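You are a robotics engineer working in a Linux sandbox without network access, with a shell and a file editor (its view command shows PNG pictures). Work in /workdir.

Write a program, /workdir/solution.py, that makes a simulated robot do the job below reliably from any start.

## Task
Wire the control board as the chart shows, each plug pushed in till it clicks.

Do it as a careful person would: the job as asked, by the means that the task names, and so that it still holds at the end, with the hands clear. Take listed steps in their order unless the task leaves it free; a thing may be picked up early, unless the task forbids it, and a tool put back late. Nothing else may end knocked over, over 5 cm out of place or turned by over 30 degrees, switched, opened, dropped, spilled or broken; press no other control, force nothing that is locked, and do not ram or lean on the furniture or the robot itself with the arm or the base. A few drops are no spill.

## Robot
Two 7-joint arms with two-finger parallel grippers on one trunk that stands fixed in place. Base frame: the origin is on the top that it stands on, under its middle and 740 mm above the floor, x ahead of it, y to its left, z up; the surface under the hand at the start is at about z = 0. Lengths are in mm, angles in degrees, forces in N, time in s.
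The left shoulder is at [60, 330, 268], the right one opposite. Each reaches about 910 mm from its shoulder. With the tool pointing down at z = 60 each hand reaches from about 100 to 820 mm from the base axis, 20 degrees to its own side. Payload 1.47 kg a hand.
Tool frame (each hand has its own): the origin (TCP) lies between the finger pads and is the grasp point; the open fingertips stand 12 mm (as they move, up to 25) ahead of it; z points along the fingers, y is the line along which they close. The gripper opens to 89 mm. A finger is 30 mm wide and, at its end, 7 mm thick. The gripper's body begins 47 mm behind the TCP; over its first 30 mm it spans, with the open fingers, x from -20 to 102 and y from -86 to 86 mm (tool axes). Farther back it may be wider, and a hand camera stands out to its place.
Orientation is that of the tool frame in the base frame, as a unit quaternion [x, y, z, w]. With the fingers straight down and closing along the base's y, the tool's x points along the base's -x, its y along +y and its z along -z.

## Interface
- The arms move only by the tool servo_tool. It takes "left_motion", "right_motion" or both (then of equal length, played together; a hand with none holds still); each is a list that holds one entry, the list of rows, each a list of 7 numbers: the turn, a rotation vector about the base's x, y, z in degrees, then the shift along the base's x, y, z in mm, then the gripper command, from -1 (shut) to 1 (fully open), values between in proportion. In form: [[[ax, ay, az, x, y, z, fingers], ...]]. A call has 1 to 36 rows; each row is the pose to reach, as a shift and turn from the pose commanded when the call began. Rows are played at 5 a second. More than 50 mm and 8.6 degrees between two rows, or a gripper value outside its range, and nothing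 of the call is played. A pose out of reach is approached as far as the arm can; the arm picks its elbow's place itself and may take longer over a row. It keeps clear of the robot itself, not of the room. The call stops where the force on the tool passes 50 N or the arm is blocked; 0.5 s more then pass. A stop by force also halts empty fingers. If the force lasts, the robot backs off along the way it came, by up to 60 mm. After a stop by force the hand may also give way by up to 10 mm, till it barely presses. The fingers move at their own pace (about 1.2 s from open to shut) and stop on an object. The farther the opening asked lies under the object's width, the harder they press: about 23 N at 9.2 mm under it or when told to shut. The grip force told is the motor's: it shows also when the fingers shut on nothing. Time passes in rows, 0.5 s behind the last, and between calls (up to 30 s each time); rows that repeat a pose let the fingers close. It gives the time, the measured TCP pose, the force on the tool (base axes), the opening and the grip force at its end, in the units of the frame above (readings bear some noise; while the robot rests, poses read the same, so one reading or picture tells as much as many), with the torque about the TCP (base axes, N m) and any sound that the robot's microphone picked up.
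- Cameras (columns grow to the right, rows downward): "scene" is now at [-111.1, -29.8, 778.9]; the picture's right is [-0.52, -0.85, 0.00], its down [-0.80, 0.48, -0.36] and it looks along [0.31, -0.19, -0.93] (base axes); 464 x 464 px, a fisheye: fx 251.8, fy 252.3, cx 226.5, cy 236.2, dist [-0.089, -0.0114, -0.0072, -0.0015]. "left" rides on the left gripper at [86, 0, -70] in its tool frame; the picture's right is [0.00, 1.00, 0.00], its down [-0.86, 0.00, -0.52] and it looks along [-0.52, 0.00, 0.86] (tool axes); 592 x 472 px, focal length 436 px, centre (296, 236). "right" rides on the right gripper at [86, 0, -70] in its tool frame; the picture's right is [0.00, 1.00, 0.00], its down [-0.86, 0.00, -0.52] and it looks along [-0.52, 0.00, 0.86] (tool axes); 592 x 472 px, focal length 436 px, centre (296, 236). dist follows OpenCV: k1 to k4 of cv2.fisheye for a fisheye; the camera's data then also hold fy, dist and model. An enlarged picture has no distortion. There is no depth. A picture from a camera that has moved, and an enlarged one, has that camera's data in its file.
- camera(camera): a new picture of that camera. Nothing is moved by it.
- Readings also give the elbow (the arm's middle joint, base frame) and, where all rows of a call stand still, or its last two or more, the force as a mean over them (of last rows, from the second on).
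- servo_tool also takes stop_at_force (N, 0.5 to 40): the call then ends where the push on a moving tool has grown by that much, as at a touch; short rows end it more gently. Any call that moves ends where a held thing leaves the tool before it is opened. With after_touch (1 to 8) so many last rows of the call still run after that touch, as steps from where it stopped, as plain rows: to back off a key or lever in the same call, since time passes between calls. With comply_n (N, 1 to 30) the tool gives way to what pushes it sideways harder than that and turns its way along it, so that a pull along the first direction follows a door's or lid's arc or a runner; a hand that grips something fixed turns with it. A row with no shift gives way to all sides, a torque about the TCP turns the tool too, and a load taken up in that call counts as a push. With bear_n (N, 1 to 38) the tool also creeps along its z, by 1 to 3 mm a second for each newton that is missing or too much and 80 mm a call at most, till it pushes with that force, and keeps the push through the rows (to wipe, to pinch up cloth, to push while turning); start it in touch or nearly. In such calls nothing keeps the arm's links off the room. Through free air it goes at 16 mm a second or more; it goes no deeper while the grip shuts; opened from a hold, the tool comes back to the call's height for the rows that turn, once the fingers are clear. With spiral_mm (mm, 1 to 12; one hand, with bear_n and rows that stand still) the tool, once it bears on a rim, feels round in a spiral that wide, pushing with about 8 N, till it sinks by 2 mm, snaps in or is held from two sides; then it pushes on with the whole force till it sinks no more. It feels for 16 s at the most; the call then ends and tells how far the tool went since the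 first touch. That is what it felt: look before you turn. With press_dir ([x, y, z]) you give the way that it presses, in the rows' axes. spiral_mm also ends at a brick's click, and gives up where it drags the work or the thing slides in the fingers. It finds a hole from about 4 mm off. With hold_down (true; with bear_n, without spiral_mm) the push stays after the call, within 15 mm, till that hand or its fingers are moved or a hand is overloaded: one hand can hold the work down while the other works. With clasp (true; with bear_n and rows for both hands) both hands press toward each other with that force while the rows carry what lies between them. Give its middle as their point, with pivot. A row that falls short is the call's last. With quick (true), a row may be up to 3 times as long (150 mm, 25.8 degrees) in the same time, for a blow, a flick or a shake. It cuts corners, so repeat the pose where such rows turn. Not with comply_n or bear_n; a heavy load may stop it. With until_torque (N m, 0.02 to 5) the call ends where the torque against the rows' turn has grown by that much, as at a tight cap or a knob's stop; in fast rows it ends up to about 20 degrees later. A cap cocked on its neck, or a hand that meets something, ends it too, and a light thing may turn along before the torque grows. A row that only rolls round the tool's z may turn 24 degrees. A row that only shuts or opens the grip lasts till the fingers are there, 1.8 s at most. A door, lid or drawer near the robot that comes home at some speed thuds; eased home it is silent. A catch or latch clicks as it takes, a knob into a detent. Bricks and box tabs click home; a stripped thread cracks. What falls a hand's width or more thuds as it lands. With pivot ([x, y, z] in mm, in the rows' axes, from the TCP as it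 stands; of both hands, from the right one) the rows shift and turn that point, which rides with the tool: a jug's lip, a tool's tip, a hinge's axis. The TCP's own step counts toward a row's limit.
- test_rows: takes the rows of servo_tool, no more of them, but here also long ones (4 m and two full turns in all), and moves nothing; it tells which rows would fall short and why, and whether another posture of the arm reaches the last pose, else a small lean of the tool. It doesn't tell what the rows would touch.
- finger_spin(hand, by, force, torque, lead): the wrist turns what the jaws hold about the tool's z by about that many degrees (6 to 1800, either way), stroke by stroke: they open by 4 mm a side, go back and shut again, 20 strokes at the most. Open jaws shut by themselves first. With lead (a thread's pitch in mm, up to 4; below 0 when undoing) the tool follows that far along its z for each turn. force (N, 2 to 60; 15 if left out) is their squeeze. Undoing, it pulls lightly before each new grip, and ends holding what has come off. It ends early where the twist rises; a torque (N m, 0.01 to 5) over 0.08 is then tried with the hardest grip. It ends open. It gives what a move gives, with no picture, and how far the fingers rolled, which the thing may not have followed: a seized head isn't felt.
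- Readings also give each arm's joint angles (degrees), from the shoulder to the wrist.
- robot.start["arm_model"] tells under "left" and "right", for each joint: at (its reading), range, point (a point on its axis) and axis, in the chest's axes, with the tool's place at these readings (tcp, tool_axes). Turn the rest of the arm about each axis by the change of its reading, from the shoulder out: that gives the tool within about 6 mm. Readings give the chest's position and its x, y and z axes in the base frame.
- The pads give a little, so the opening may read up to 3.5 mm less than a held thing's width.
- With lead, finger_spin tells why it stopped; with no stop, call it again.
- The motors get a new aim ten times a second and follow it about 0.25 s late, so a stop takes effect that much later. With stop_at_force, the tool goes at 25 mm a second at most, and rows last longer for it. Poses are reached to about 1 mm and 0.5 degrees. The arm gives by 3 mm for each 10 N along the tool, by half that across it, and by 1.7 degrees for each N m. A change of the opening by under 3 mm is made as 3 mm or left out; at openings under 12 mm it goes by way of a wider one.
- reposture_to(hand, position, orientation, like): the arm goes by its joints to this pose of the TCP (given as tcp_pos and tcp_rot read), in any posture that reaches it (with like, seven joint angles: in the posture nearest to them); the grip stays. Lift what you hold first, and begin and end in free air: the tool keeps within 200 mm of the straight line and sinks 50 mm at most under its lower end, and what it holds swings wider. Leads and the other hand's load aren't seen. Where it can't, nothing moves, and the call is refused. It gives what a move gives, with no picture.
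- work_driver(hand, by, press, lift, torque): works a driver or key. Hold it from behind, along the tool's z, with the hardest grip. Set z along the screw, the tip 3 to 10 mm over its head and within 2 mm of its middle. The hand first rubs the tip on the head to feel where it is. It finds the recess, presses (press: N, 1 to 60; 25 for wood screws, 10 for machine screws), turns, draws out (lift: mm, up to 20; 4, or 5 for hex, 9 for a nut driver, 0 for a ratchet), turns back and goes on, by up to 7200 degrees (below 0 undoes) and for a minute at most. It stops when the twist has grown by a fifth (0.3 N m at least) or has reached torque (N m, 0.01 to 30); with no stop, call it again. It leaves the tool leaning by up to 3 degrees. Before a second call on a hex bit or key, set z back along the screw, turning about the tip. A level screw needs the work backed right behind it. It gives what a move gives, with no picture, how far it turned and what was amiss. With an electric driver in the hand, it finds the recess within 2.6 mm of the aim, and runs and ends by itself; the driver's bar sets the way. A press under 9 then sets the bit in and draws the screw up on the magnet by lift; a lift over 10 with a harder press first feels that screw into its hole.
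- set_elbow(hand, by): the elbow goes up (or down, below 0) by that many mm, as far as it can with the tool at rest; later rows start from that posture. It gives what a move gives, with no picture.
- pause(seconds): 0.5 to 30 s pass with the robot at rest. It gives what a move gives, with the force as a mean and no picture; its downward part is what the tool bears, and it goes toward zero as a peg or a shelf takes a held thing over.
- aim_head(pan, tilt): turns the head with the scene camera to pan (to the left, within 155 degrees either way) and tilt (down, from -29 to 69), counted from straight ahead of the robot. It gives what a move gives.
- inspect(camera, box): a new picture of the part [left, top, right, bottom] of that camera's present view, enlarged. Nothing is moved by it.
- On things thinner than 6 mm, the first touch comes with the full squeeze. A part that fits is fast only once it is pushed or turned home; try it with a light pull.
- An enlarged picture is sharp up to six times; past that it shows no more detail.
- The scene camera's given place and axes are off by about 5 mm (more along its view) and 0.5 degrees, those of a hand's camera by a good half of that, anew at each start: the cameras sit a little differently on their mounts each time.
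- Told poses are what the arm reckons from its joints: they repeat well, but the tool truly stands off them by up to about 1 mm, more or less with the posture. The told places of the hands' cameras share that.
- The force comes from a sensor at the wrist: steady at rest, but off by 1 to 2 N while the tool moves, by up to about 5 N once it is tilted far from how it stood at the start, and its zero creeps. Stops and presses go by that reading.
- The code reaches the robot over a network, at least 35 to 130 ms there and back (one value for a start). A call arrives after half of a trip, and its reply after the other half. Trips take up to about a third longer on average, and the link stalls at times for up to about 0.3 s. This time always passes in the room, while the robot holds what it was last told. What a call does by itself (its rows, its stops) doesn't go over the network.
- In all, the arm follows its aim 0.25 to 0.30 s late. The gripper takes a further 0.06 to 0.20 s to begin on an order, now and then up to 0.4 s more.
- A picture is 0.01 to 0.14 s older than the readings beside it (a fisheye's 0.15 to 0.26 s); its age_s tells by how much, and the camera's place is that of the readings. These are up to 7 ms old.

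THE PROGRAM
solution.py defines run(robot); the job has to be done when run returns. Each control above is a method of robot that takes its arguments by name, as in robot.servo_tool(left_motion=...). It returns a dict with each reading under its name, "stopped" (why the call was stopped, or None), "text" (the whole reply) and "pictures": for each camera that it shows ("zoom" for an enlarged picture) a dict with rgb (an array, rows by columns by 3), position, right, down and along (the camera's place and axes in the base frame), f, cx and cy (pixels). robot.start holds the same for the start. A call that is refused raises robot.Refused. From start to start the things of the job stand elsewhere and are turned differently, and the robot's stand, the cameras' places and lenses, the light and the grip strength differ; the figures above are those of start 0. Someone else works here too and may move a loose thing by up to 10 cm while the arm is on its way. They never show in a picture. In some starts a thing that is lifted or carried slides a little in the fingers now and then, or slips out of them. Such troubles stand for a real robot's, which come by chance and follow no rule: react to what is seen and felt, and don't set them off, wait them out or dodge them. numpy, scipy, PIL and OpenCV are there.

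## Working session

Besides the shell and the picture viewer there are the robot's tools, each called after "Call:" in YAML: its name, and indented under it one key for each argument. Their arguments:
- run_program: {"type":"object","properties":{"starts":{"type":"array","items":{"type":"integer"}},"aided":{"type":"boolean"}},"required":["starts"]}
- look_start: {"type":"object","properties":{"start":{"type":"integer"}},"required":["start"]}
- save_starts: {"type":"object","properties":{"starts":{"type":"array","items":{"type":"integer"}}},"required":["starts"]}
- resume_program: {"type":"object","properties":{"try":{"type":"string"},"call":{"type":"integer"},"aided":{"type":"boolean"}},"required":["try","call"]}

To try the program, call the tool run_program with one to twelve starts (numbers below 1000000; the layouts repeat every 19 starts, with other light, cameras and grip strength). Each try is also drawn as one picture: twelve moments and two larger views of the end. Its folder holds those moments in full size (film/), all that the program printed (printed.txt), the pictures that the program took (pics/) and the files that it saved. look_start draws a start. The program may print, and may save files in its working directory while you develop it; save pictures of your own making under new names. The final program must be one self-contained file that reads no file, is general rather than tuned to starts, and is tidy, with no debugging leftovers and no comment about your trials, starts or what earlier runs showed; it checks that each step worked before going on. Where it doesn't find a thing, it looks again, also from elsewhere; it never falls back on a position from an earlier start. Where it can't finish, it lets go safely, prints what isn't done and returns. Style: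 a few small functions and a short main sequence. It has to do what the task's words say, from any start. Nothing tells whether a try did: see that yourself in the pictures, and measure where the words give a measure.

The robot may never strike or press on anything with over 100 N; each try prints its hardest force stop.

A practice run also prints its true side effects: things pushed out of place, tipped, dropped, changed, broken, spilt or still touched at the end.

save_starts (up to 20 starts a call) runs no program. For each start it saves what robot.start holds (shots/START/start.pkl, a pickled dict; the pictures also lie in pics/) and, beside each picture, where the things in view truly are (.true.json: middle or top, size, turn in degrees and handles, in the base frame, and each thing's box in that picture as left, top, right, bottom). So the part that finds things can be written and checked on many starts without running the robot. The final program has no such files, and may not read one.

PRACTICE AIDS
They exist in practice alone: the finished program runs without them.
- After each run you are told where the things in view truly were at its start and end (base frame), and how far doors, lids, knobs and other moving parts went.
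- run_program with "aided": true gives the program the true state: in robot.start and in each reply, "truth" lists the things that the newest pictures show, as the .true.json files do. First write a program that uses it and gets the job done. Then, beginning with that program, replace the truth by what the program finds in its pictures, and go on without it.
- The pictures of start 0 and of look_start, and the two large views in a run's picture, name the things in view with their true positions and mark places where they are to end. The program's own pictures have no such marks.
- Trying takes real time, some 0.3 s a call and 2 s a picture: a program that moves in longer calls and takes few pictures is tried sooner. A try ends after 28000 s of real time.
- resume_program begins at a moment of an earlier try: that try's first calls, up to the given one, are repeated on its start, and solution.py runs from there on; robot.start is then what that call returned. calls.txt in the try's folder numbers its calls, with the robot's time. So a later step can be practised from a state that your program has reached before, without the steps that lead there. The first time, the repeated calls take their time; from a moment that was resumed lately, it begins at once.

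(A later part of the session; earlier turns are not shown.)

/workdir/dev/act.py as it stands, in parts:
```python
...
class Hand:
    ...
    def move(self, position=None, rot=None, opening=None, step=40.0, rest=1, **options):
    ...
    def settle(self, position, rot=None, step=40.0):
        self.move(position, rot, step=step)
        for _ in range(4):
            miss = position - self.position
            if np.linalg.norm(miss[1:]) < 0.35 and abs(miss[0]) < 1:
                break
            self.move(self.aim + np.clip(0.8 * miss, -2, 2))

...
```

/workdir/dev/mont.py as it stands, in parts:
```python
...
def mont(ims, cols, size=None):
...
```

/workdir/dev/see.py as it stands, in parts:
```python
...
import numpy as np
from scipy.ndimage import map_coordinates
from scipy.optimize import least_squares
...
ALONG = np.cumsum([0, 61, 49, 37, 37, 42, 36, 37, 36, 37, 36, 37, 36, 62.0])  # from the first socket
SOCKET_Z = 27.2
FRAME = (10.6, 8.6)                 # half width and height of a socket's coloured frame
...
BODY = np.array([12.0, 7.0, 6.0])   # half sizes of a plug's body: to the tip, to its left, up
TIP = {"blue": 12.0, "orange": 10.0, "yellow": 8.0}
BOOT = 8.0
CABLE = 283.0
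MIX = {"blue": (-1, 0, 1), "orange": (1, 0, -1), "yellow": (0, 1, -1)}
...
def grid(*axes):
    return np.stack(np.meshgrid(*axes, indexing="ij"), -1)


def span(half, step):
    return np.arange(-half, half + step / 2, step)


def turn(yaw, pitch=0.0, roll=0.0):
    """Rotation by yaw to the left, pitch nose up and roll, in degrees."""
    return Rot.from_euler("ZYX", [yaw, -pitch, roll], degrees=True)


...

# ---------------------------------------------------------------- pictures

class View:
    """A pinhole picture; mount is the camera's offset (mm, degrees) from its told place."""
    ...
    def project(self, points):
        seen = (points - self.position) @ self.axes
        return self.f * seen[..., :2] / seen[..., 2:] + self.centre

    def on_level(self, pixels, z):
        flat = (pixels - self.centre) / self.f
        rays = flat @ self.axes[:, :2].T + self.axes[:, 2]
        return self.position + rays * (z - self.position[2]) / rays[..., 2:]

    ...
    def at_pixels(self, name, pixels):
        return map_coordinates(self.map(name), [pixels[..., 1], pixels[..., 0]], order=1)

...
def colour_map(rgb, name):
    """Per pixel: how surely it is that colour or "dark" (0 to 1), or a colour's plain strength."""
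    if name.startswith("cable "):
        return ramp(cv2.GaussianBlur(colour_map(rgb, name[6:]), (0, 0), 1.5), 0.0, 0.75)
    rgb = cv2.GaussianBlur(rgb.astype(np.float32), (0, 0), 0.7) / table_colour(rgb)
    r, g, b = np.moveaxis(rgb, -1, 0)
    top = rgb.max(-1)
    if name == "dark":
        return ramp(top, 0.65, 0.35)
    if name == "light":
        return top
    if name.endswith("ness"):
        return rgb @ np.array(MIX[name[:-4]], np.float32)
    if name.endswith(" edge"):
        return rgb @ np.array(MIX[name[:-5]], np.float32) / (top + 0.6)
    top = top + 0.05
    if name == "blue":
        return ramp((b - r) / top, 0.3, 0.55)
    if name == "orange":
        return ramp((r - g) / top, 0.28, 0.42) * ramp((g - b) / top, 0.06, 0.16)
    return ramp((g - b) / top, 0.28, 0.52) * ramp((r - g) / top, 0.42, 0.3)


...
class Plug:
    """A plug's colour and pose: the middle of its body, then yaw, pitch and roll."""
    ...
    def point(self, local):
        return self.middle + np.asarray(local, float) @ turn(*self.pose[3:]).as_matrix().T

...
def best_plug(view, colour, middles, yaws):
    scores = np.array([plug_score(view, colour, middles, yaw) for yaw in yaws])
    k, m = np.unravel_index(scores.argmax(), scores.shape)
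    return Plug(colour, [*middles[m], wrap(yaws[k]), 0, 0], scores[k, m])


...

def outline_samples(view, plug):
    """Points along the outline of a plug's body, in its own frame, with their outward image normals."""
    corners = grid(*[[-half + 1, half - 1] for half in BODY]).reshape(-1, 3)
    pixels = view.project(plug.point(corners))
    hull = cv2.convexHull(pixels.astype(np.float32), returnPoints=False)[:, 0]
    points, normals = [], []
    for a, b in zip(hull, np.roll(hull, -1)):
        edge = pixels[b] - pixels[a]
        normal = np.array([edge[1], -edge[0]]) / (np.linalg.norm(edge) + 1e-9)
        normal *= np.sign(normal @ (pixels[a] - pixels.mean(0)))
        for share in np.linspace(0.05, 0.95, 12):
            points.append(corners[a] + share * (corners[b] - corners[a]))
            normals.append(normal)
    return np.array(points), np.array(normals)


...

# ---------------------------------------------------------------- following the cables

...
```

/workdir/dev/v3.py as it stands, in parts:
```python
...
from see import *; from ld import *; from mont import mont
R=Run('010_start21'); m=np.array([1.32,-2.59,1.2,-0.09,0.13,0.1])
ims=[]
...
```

View /workdir/dev/v.png

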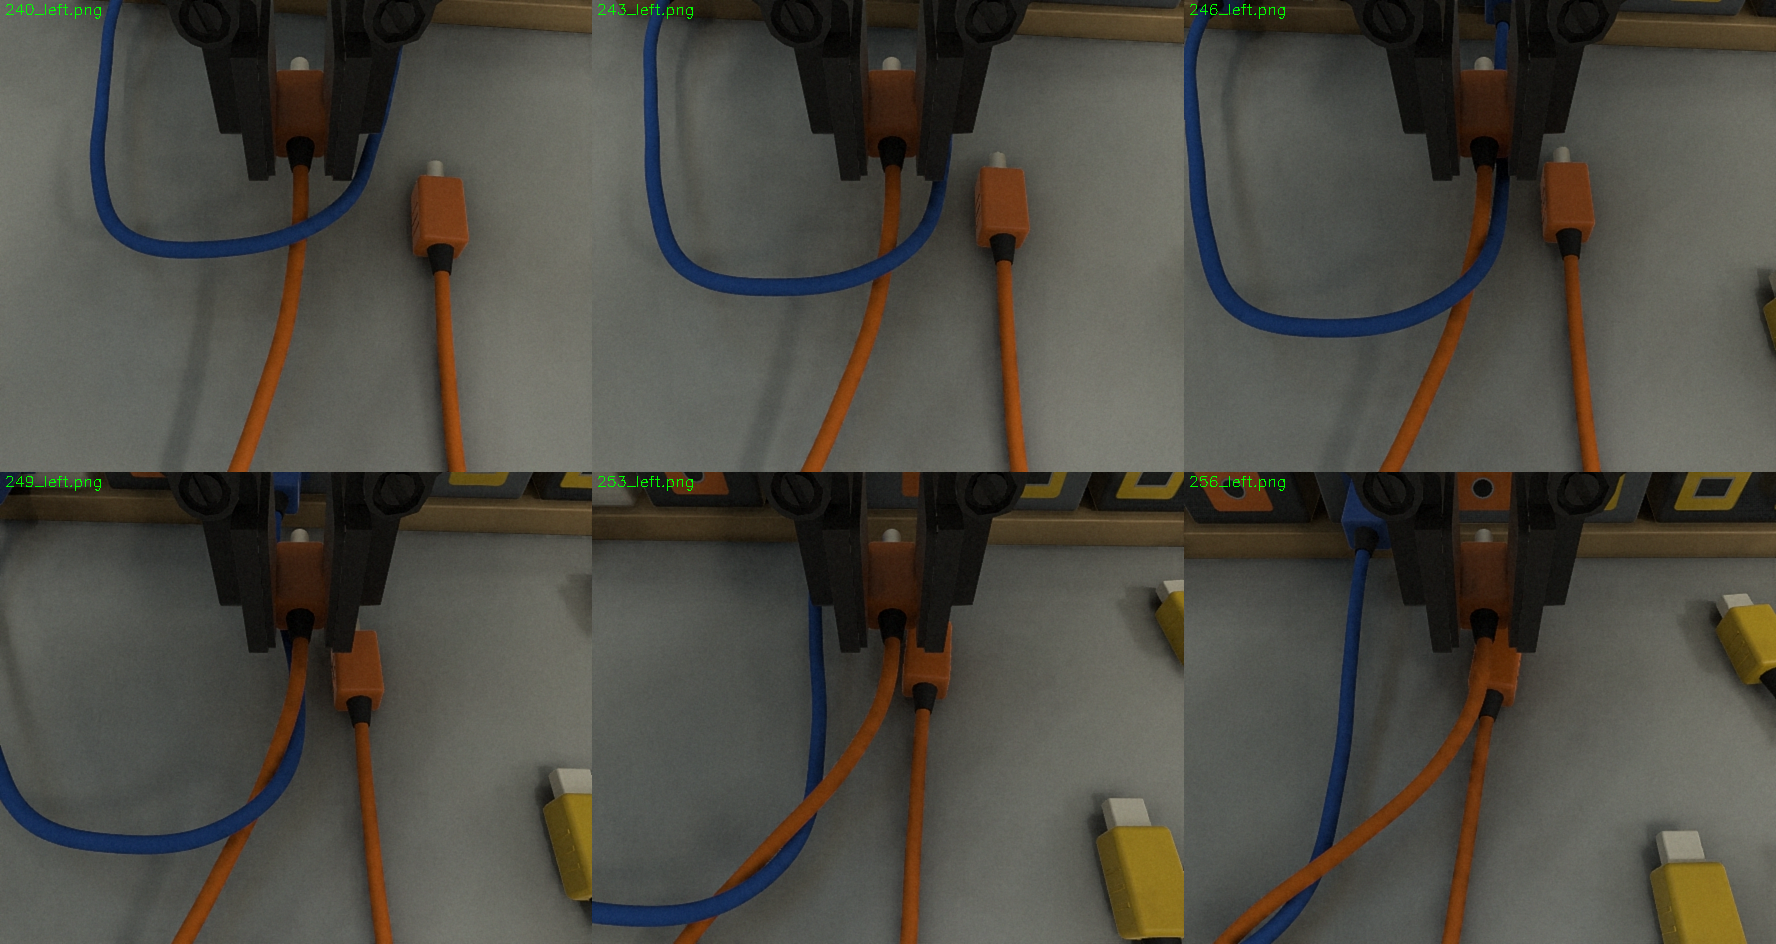

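```bash
cd /workdir; python3 - <<'EOF'
s=open('dev/see.py').read()
a=s.index('def outline_samples'); b=s.index('# ---------------------------------------------------------------- following the cables')
new='''def hull_samples(view, plug, corners):
    """Points along the outline of a convex part, in the plug's frame, with their outward image normals."""
    pixels = view.project(plug.point(corners))
    hull = cv2.convexHull(pixels.astype(np.float32), returnPoints=False)[:, 0]
    points, normals = [], []
    for a, b in zip(hull, np.roll(hull, -1)):
        edge = pixels[b] - pixels[a]
        normal = np.array([edge[1], -edge[0]]) / (np.linalg.norm(edge) + 1e-9)
        normal *= np.sign(normal @ (pixels[a] - pixels.mean(0)))
        count = max(1, round(np.linalg.norm(corners[b] - corners[a])))
        points += [corners[a] + (k + 0.5) / count * (corners[b] - corners[a]) for k in range(count)]
        normals += [normal] * count
    return np.array(points), np.array(normals)


def ring(x, radius):
    angles = np.radians(np.arange(0, 360, 12))
    return np.c_[np.full(len(angles), x), radius * np.cos(angles), radius * np.sin(angles)]


def outlines(view, plug, held):
    """The plug's edges as seen from behind: what fades across each, points, normals, and their offset."""
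    body, body_normals = hull_samples(view, plug, grid(*[[BEVEL - h, h - BEVEL] for h in BODY]).reshape(-1, 3))
    boot, boot_normals = hull_samples(view, plug, np.r_[ring(-BODY[0], BOOT[1]), ring(-BODY[0] - BOOT[0], BOOT[2])])
    cable, cable_normals = hull_samples(view, plug, ring(-BODY[0] - BOOT[0], CABLE_RADIUS))
    ahead = np.diff(view.project(plug.point([[-20, 0, 0], [-12, 0, 0]])), axis=0)[0]
    ahead /= np.linalg.norm(ahead)
    free = np.where(body_normals @ ahead < -0.7, abs(body[:, 1]) > 4, not held or body_normals @ ahead > 0.7)
    side, near = boot_normals @ ahead > -0.5, cable_normals @ ahead > 0.4
    return [(plug.colour + "ness", body[free], body_normals[free], BEVEL),
            ("darkness", boot[side], boot_normals[side], 0.0),
            ("darkness", cable[near], -cable_normals[near], 0.0)]


def outline_edges(view, plug, reach, held):
    """The plug's edges where the picture really has them, near where its pose predicts them."""
    found, total = [], 0
    for name, local, normals, offset in outlines(view, plug, held):
        points = plug.point(local)
        scale = view.f / ((points - view.position) @ view.axes[:, 2])[:, None]
        steps = span(reach + 0.25, 0.05)
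        pixels = view.project(points)[:, None] + (normals * scale)[:, None] * (offset + steps[:, None])
        profile = view.at_pixels(name, pixels)
        drop = uniform_filter1d(profile[:, :-10] - profile[:, 10:], 5)
        best = (drop * (1 - 0.5 * (steps[5:-5] / reach) ** 2)).argmax(1)
        rows = np.arange(len(best))
        clear = (drop[rows, best] > 0.05) & (best > 0) & (best < drop.shape[1] - 1)
        best = drop_peak(drop, best)
        found.append(np.c_[local, normals / scale, pixels[rows, best + 5] - normals * scale * offset][clear])
        total += len(best)
    return np.concatenate(found), total


def drop_peak(drop, best):
    near = abs(np.arange(drop.shape[1]) - best[:, None]) <= 4
    return np.where(near, drop, -9).argmax(1)


def fit_plug(views, guess, doubt, held=False):
    """Fits a plug's pose to its edges; doubt is the guess's. The score is the share of edges that fit."""
    plug = guess
    for reach in (3.0, 2.0, 1.2, 0.7):
        edges, totals = zip(*[outline_edges(view, plug, reach, held) for view in views])

        def misses(pose):
            moved = Plug(guess.colour, pose)
            return np.concatenate([((view.project(moved.point(edge[:, :3])) - edge[:, 5:]) * edge[:, 3:5]).sum(1)
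                                   for view, edge in zip(views, edges)])

        def residuals(pose):
            miss = misses(pose) / (0.2 * reach)
            return np.r_[np.sign(miss) * np.sqrt(np.log1p(miss ** 2)), (pose - guess.pose) / doubt]
        pose = least_squares(residuals, plug.pose, x_scale=[1, 1, 1, 4, 4, 4], max_nfev=30).x
        plug = Plug(guess.colour, pose, (abs(misses(pose)) < 0.25).sum() / sum(totals))
    return plug


'''
s=s[:a]+new+s[b:]
s=s.replace('BOOT = 8.0\n','BOOT = (8.0, 3.9, 2.6)              # its length, and its radius at the body and at the cable\nBEVEL = 1.4\nCABLE_RADIUS = 2.0\n').replace('"orange": 10.0','"orange": 9.0')
s=s.replace('import map_coordinates','import map_coordinates, uniform_filter1d')
s=s.replace('''    if name.endswith("ness"):''','''    if name == "darkness":
        return -top
    if name.endswith("ness"):''')
s=s.replace('''    if name.endswith(" edge"):
        return rgb @ np.array(MIX[name[:-5]], np.float32) / (top + 0.6)
''','')
open('dev/see.py','w').write(s)
EOF
cat > dev/v4.py <<'EOF'
import sys; sys.path.insert(0,'/workdir/dev')
import see
from see import *; from ld import *; from mont import mont
import pickle
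np.set_printoptions(precision=2,suppress=True,linewidth=200)
m0=np.array([-4.03,1.51,0.54,-0.1,-0.02,-0.11])
sets=[]
for grp in (range(0,4),range(4,8),range(8,12)):
    rs=[pickle.load(open('runs/005_start0/z%02d.pkl'%k,'rb')) for k in grp]
    vs=[View(r['pictures']['zoom'],m0) for r in rs]
    P=np.mean([v.on_level(np.array([296,236.]),6) for v in vs[:2]],0)
    best=max((best_plug(vs[0],c,P+grid(span(10,1),span(10,1),[0]).reshape(-1,3),span(40,4)) for c in MIX),key=lambda p:p.score)
    sets.append((vs,best,False))
R=Run('010_start21'); m=np.array([1.32,-2.59,1.2,-0.09,0.13,0.1])
for ns,c,g in (((51,53),'blue',[375.6,389.3,6,2,0,0]),((198,200),'orange',[338.9,325.9,6,8,0,0])):
    sets.append(([View(R.pic(n),m) for n in ns],Plug(c,g),False))
for n,c,g in ((60,'blue',[411.9,391.1,28.4,-.5,2.9,0]),(94,'blue',[411.1,281.3,27.8,0,1.4,0]),(133,'blue',[411.8,281,28,0,5,0]),(170,'blue',[412.2,281.2,28,0,4.9,0]),(207,'orange',[412.3,244.1,28.5,0,1.7,0])):
    sets.append(([View(R.pic(n),m)],Plug(c,g),True)); print([ (t['centre'],t['tilt']) for t in R.truth[n] if 'plug' in t['name'] and t['centre'][2]>15])
sets.append(([View(pickle.load(open(sorted(glob.glob('runs/006_start0/*.pkl'))[0],'rb'))['pictures'].popitem()[1],m0)],None,True)); sets.pop()
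ims=[]
for vs,g,held in sets:
    p=fit_plug(vs,g,np.array([5,5,5,10,10,10]) if not held else np.array([5,2,5,.3,10,.3]),held); print(g,p)
    for v in vs:
        e,tot=outline_edges(v,p,.7,held); miss=((v.project(p.point(e[:,:3]))-e[:,5:])*e[:,3:5]).sum(1)
        L=e[:,:3]; body=L[:,0]>-11.5; rad=np.hypot(L[:,1],L[:,2])
        g_={'front':body&(L[:,0]>10.5)&(abs(L[:,1])<5.5),'rear':body&(L[:,0]<-10.5)&(L[:,2]<-4.5),'side':body&(abs(L[:,0])<10),'vert':body&(abs(L[:,2])<4.5),'b1top':(L[:,0]==-12)&(L[:,2]>2.5),'b1side':(L[:,0]==-12)&(L[:,2]<2),'cone':(L[:,0]<-12.1)&(L[:,0]>-19.9),'cab':(L[:,0]==-20)&(rad<2.2)}
        print('    ',{k:round(float(np.median(miss[w])),2) for k,w in g_.items() if w.any()})
    im=v.picture['rgb'][...,::-1].copy()
    for q,mm in zip(e[:,5:],miss): cv2.circle(im,tuple(q.round().astype(int)),1,(0,255,0) if abs(mm)<.15 else (0,0,255) if mm>0 else (255,255,0),-1)
    ims.append(im[::-1,::-1][:,120:472])
cv2.imwrite('dev/v.png',mont(ims,5))
EOF
python3 dev/v4.py
```

```text
[([414.0, 391.0, 28.0], 93)]
[([412.0, 281.0, 28.0], 91)]
[([413.0, 281.0, 28.0], 95)]
[([413.0, 281.0, 28.0], 93)]
[([412.0, 244.0, 29.0], 93)]
yellow[327.9, -231.3, 6.0, -8.0, 0.0, 0.0]/1.00 yellow[328.1, -230.8, 6.9, -2.8, -0.3, -1.1]/0.85
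     {'front': 0.2, 'rear': 0.25, 'side': 0.05, 'vert': 0.15, 'b1top': 0.05, 'b1side': 0.05, 'cone': 0.02, 'cab': 0.1}
     {'front': -0.05, 'rear': 0.35, 'side': -0.05, 'vert': 0.17, 'b1top': -0.15, 'b1side': -0.05, 'cone': 0.05, 'cab': 0.02}
     {'front': 0.25, 'rear': -0.05, 'side': 0.1, 'vert': 0.3, 'b1top': 0.2, 'b1side': 0.15, 'cone': 0.02, 'cab': -0.15}
     {'front': 0.05, 'rear': 0.3, 'side': 0.1, 'vert': 0.12, 'b1top': -0.1, 'b1side': -0.05, 'cone': 0.05, 'cab': 0.12}
orange[304.0, 108.8, 6.0, -4.0, 0.0, 0.0]/1.00 orange[305.2, 109.1, 6.8, 1.0, -0.2, 0.4]/0.93
     {'front': 0.2, 'rear': 0.05, 'side': -0.05, 'vert': 0.2, 'b1top': 0.1, 'b1side': 0.07, 'cone': 0.0, 'cab': 0.05}
     {'front': -0.05, 'rear': 0.27, 'side': -0.05, 'vert': 0.05, 'b1top': -0.1, 'b1side': -0.05, 'cone': 0.05, 'cab': 0.05}
     {'front': 0.15, 'rear': 0.07, 'side': 0.15, 'vert': 0.15, 'b1top': 0.1, 'b1side': 0.05, 'cone': 0.02, 'cab': -0.05}
     {'front': 0.0, 'rear': 0.27, 'side': -0.07, 'vert': 0.07, 'b1top': -0.05, 'b1side': -0.05, 'cone': 0.02, 'cab': -0.0}
blue[299.4, 193.2, 6.0, 20.0, 0.0, 0.0]/1.00 blue[300.7, 193.1, 6.9, 21.4, -0.3, -2.9]/0.89
     {'front': 0.15, 'rear': 0.1, 'side': 0.12, 'vert': 0.2, 'b1top': -0.05, 'b1side': 0.0, 'cone': 0.05, 'cab': 0.1}
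     {'front': 0.05, 'rear': 0.1, 'side': 0.15, 'vert': -0.05, 'b1top': -0.07, 'b1side': -0.1, 'cone': 0.07, 'cab': 0.0}
     {'front': 0.25, 'rear': 0.35, 'side': 0.0, 'vert': 0.25, 'b1top': 0.1, 'b1side': 0.1, 'cone': 0.0, 'cab': 0.0}
     {'front': 0.05, 'rear': 0.1, 'side': 0.07, 'vert': 0.15, 'b1top': -0.02, 'b1side': 0.05, 'cone': 0.05, 'cab': -0.1}
blue[375.6, 389.3, 6.0, 2.0, 0.0, 0.0]/1.00 blue[375.2, 389.4, 6.4, 2.8, -0.5, -0.2]/0.93
     {'front': 0.25, 'rear': 0.05, 'side': 0.05, 'vert': 0.05, 'b1top': 0.15, 'b1side': 0.05, 'cone': 0.05, 'cab': -0.2}
     {'front': -0.05, 'rear': 0.35, 'side': 0.05, 'vert': 0.15, 'b1top': -0.15, 'b1side': -0.05, 'cone': 0.1, 'cab': 0.05}
orange[338.9, 325.9, 6.0, 8.0, 0.0, 0.0]/1.00 orange[338.7, 325.9, 5.4, 8.1, 0.3, 0.0]/0.98
     {'front': 0.1, 'rear': 0.0, 'side': -0.05, 'vert': 0.0, 'b1top': 0.05, 'b1side': 0.0, 'cone': 0.0, 'cab': -0.15}
     {'front': -0.1, 'rear': 0.2, 'side': 0.0, 'vert': 0.07, 'b1top': -0.1, 'b1side': -0.05, 'cone': 0.02, 'cab': 0.0}
blue[411.9, 391.1, 28.4, -0.5, 2.9, 0.0]/1.00 blue[412.1, 391.1, 27.2, -0.5, 3.0, 0.1]/0.63
     {'front': 0.0, 'rear': 0.1, 'b1top': 0.05, 'b1side': -0.05, 'cone': -0.1}
blue[411.1, 281.3, 27.8, 0.0, 1.4, 0.0]/1.00 blue[410.4, 281.6, 27.9, -0.0, 1.2, 0.1]/0.63
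     {'front': 0.0, 'rear': 0.05, 'b1top': 0.05, 'b1side': -0.05, 'cone': -0.1}
blue[411.8, 281.0, 28.0, 0.0, 5.0, 0.0]/1.00 blue[411.1, 281.5, 27.6, -0.0, 4.5, 0.1]/0.68
     {'front': 0.0, 'rear': 0.1, 'b1top': -0.0, 'b1side': -0.05, 'cone': -0.05}
blue[412.2, 281.2, 28.0, 0.0, 4.9, 0.0]/1.00 blue[411.3, 281.5, 27.7, -0.0, 3.0, 0.0]/0.67
     {'front': 0.0, 'rear': 0.1, 'b1top': -0.0, 'b1side': -0.05, 'cone': -0.05}
orange[412.3, 244.1, 28.5, 0.0, 1.7, 0.0]/1.00 orange[411.6, 244.2, 28.2, -0.0, 3.8, 0.1]/0.62
     {'front': 0.0, 'rear': 0.1, 'b1top': -0.0, 'b1side': -0.0, 'cone': -0.1}
```

```bash
cd /workdir; sed -i 's/^SOCKET_Z = 27.2/SOCKET_Z = 26.0/; s/^BEVEL = 1.4/BEVEL = 1.7/' dev/see.py; cat > dev/e1.py <<'EOF'
from act import *
import act
def run(robot):
    note=act.note
    h=Hand(robot,'left'); h.opening=0
    def tr(tag):
        x=robot.camera(camera='left')
        note(tag,h.position,[(t['centre'],t['yaw']+90,t['tilt']) for t in x['truth'] if 'plug' in t['name'] and 'blue' in t['name'] and t['centre'][2]<22],h.reply.get('heard'))
    h.move([368,388,62],turn(0)); tr('start')
    for y in (410,430,450,470,490,470,450,430,410,390,370):
        h.move([368,y,62],step=10); tr('a')
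    h.move([395,370,62],step=10); tr('fw')
    for y in (390,410,430,450,470,450,430,410,391.2):
        h.move([395,y,62],step=10); tr('b')
    h.settle(np.array([404,389.6,47.5]),step=10); tr('pre')
    h.settle(np.array([415,389.6,47.5]),step=5); tr('pre')
    z=h.force
    for k in range(10):
        h.move(h.aim+[2.5,0,0],step=2); note(h.position,h.force-z,h.reply.get('heard'))
        if h.reply.get('heard'): break
    tr('in')
    for k in range(14):
        h.move(h.aim-[1.5,0,0],step=2,rest=2); note(h.position,h.force-z,h.reply.get('heard'))
EOF
```

```text
(no output)
```

Call:
resume_program:
  try: "010_start21"
  call: 57
  aided: true

```text
start 21: the program ran to its end; ended at 141 s after 75 calls; force stops 0; side effects: cb lead1 a is still touched; picture: runs/012_start21/film.png
truly, at the start (base frame, mm): yellow bus lead middle [231.0, 173.0, 3.0]; yellow bus lead middle [317.0, 19.0, 3.0]; yellow bus lead middle [276.0, -68.0, 3.0]; yellow bus lead middle [212.0, -169.0, 3.0]; wiring chart middle [664.0, 137.0, 133.0], turned -87.0 degrees; white middle plate middle [470.0, -370.0, 15.0], turned -80.0 degrees; red roller middle [345.0, -318.0, 18.0], turned -90.0 degrees; red roller middle [297.0, -318.0, 18.0], turned -90.0 degrees; red roller middle [345.0, -366.0, 18.0], turned -90.0 degrees
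truly, at the end (base frame, mm): blue network lead middle [335.0, 375.0, 9.0]; blue network plug middle [423.0, 390.0, 26.0], turned -90.0 degrees; blue network plug middle [423.0, 361.0, 6.0], turned -85.0 degrees; orange lamp lead middle [248.0, 289.0, 3.0]; yellow bus lead middle [231.0, 173.0, 3.0]; yellow bus lead middle [315.0, 120.0, 3.0]; yellow bus lead middle [317.0, 19.0, 3.0]; yellow bus lead middle [276.0, -68.0, 3.0]; yellow bus plug middle [363.0, -45.0, 6.0], turned -88.0 degrees; yellow bus plug middle [364.0, -87.0, 6.0], turned -88.0 degrees; yellow bus lead middle [212.0, -169.0, 3.0]; yellow bus plug middle [293.0, -130.0, 6.0], turned -77.0 degrees; yellow bus plug middle [302.0, -171.0, 6.0], turned -77.0 degrees; red roller middle [345.0, -318.0, 18.0], turned -90.0 degrees; red roller middle [345.0, -366.0, 18.0], turned -90.0 degrees; red roller middle [297.0, -318.0, 18.0], turned -90.0 degrees
  75 [414.1 390.   47.2] [ 0.8 -0.5 -0.2] None
real 63
```

```bash
cd /workdir; cat runs/012_start21/log.txt | cut -c1-150
```

```text
   2 start [368.2 388.2  61.3] [([379.0, 347.0, 6.0], 3.0, 90)] None
   4 a [367.9 409.4  61.3] [([380.0, 349.0, 6.0], -4.0, 90)] None
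   6 a [368.1 429.4  61.6] [([381.0, 350.0, 6.0], -12.0, 90)] None
   8 a [367.8 450.4  61. ] [([381.0, 352.0, 6.0], -18.0, 90)] None
  10 a [368.1 469.4  61.6] [([380.0, 356.0, 6.0], -26.0, 90)] None
  12 a [368.1 490.2  61.4] [] None
  14 a [367.8 469.8  62.3] [([371.0, 369.0, 6.0], -28.0, 90)] None
  16 a [368.1 449.7  62.1] [([370.0, 370.0, 6.0], -22.0, 90)] None
  18 a [368.4 429.9  61.7] [([369.0, 370.0, 6.0], -16.0, 90)] None
  20 a [367.9 410.2  61.7] [([370.0, 368.0, 6.0], -6.0, 90)] None
  22 a [367.8 389.8  61.1] [([373.0, 366.0, 6.0], 6.0, 90)] None
  24 a [368.3 370.1  61.3] [([376.0, 364.0, 6.0], 17.0, 90)] None
  26 fw [394.8 369.9  61.5] [([400.0, 362.0, 6.0], 18.0, 90)] None
  28 b [395.5 390.2  61.5] [([404.0, 363.0, 6.0], 10.0, 90)] None
  30 b [395.  409.6  61.2] [([406.0, 363.0, 6.0], 1.0, 90)] None
  32 b [395.1 430.1  61.6] [([407.0, 365.0, 6.0], -7.0, 90)] None
  34 b [395.1 450.3  61.6] [([407.0, 366.0, 6.0], -14.0, 90)] None
  36 b [394.5 469.9  62.1] [([406.0, 369.0, 6.0], -21.0, 90)] None
  38 b [395.4 449.8  61.9] [([405.0, 369.0, 6.0], -20.0, 90)] None
  40 b [394.7 429.8  61.4] [([404.0, 370.0, 6.0], -14.0, 90)] None
  42 b [394.8 409.4  61.1] [([403.0, 369.0, 6.0], -6.0, 90)] None
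  44 b [394.8 391.4  61.7] [([403.0, 367.0, 6.0], 4.0, 90)] None
  50 pre [403.7 390.2  47.8] [([404.0, 366.0, 6.0], 7.0, 90)] None
  52 pre [415.3 389.7  47.8] [([414.0, 364.0, 6.0], 7.0, 90)] None
  53 [417.6 389.8  47.6] [ 0.3 -0.2  0.2] None
  54 [419.8 389.7  47.9] [-0.6 -0.6  1.1] None
  55 [421.2 389.9  47.8] [-2.6  0.2  0.9] None
  56 [422.5 389.8  48.1] [-5.5  1.2  1.9] None
  57 [425.  389.6  48. ] [-6.   1.3  2. ] None
  58 [426.2 389.9  47.9] [-10.7   1.2   5.5] None
  59 [426.8 389.8  47.9] [-13.1   1.4   6.3] None
  60 [431.1 389.9  48.1] [-9.7  0.   5.2] snap
  61 in [431.1 389.9  48.1] [([423.0, 361.0, 6.0], 5.0, 90)] snap
  62 [431.1 389.9  48. ] [-7.4 -0.3  4.8] None
  63 [431.  389.9  48. ] [-5.6 -0.1  4.1] None
  64 [431.  389.9  47.9] [-0.4 -0.2  0.2] None
  65 [430.9 389.9  47.9] [ 2.9 -0.2 -0.7] None
  66 [430.8 389.9  47.8] [ 6.9 -0.1 -2.2] None
  67 [429.4 390.   47.7] [ 7.6  0.1 -2.3] None
  68 [427.1 390.   47.8] [ 7.5  0.1 -1.9] None
  69 [423.4 390.   47.7] [2.3 0.3 0.7] None
      !! 70 servo_tool []  pop
  70 [420.6 389.9  47.8] [-0.7  2.1  1. ] pop
  71 [420.5 390.   47.7] [0.2 0.6 0.3] None
  72 [418.5 389.8  47.8] [ 0.7 -0.2  0. ] None
  73 [417.6 389.7  47.7] [ 0.6 -0.3 -0.2] None
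  74 [416.2 389.8  47.5] [ 0.7 -0.3  0.2] None
  75 [414.1 390.   47.2] [ 0.8 -0.5 -0.2] None
real 63
```

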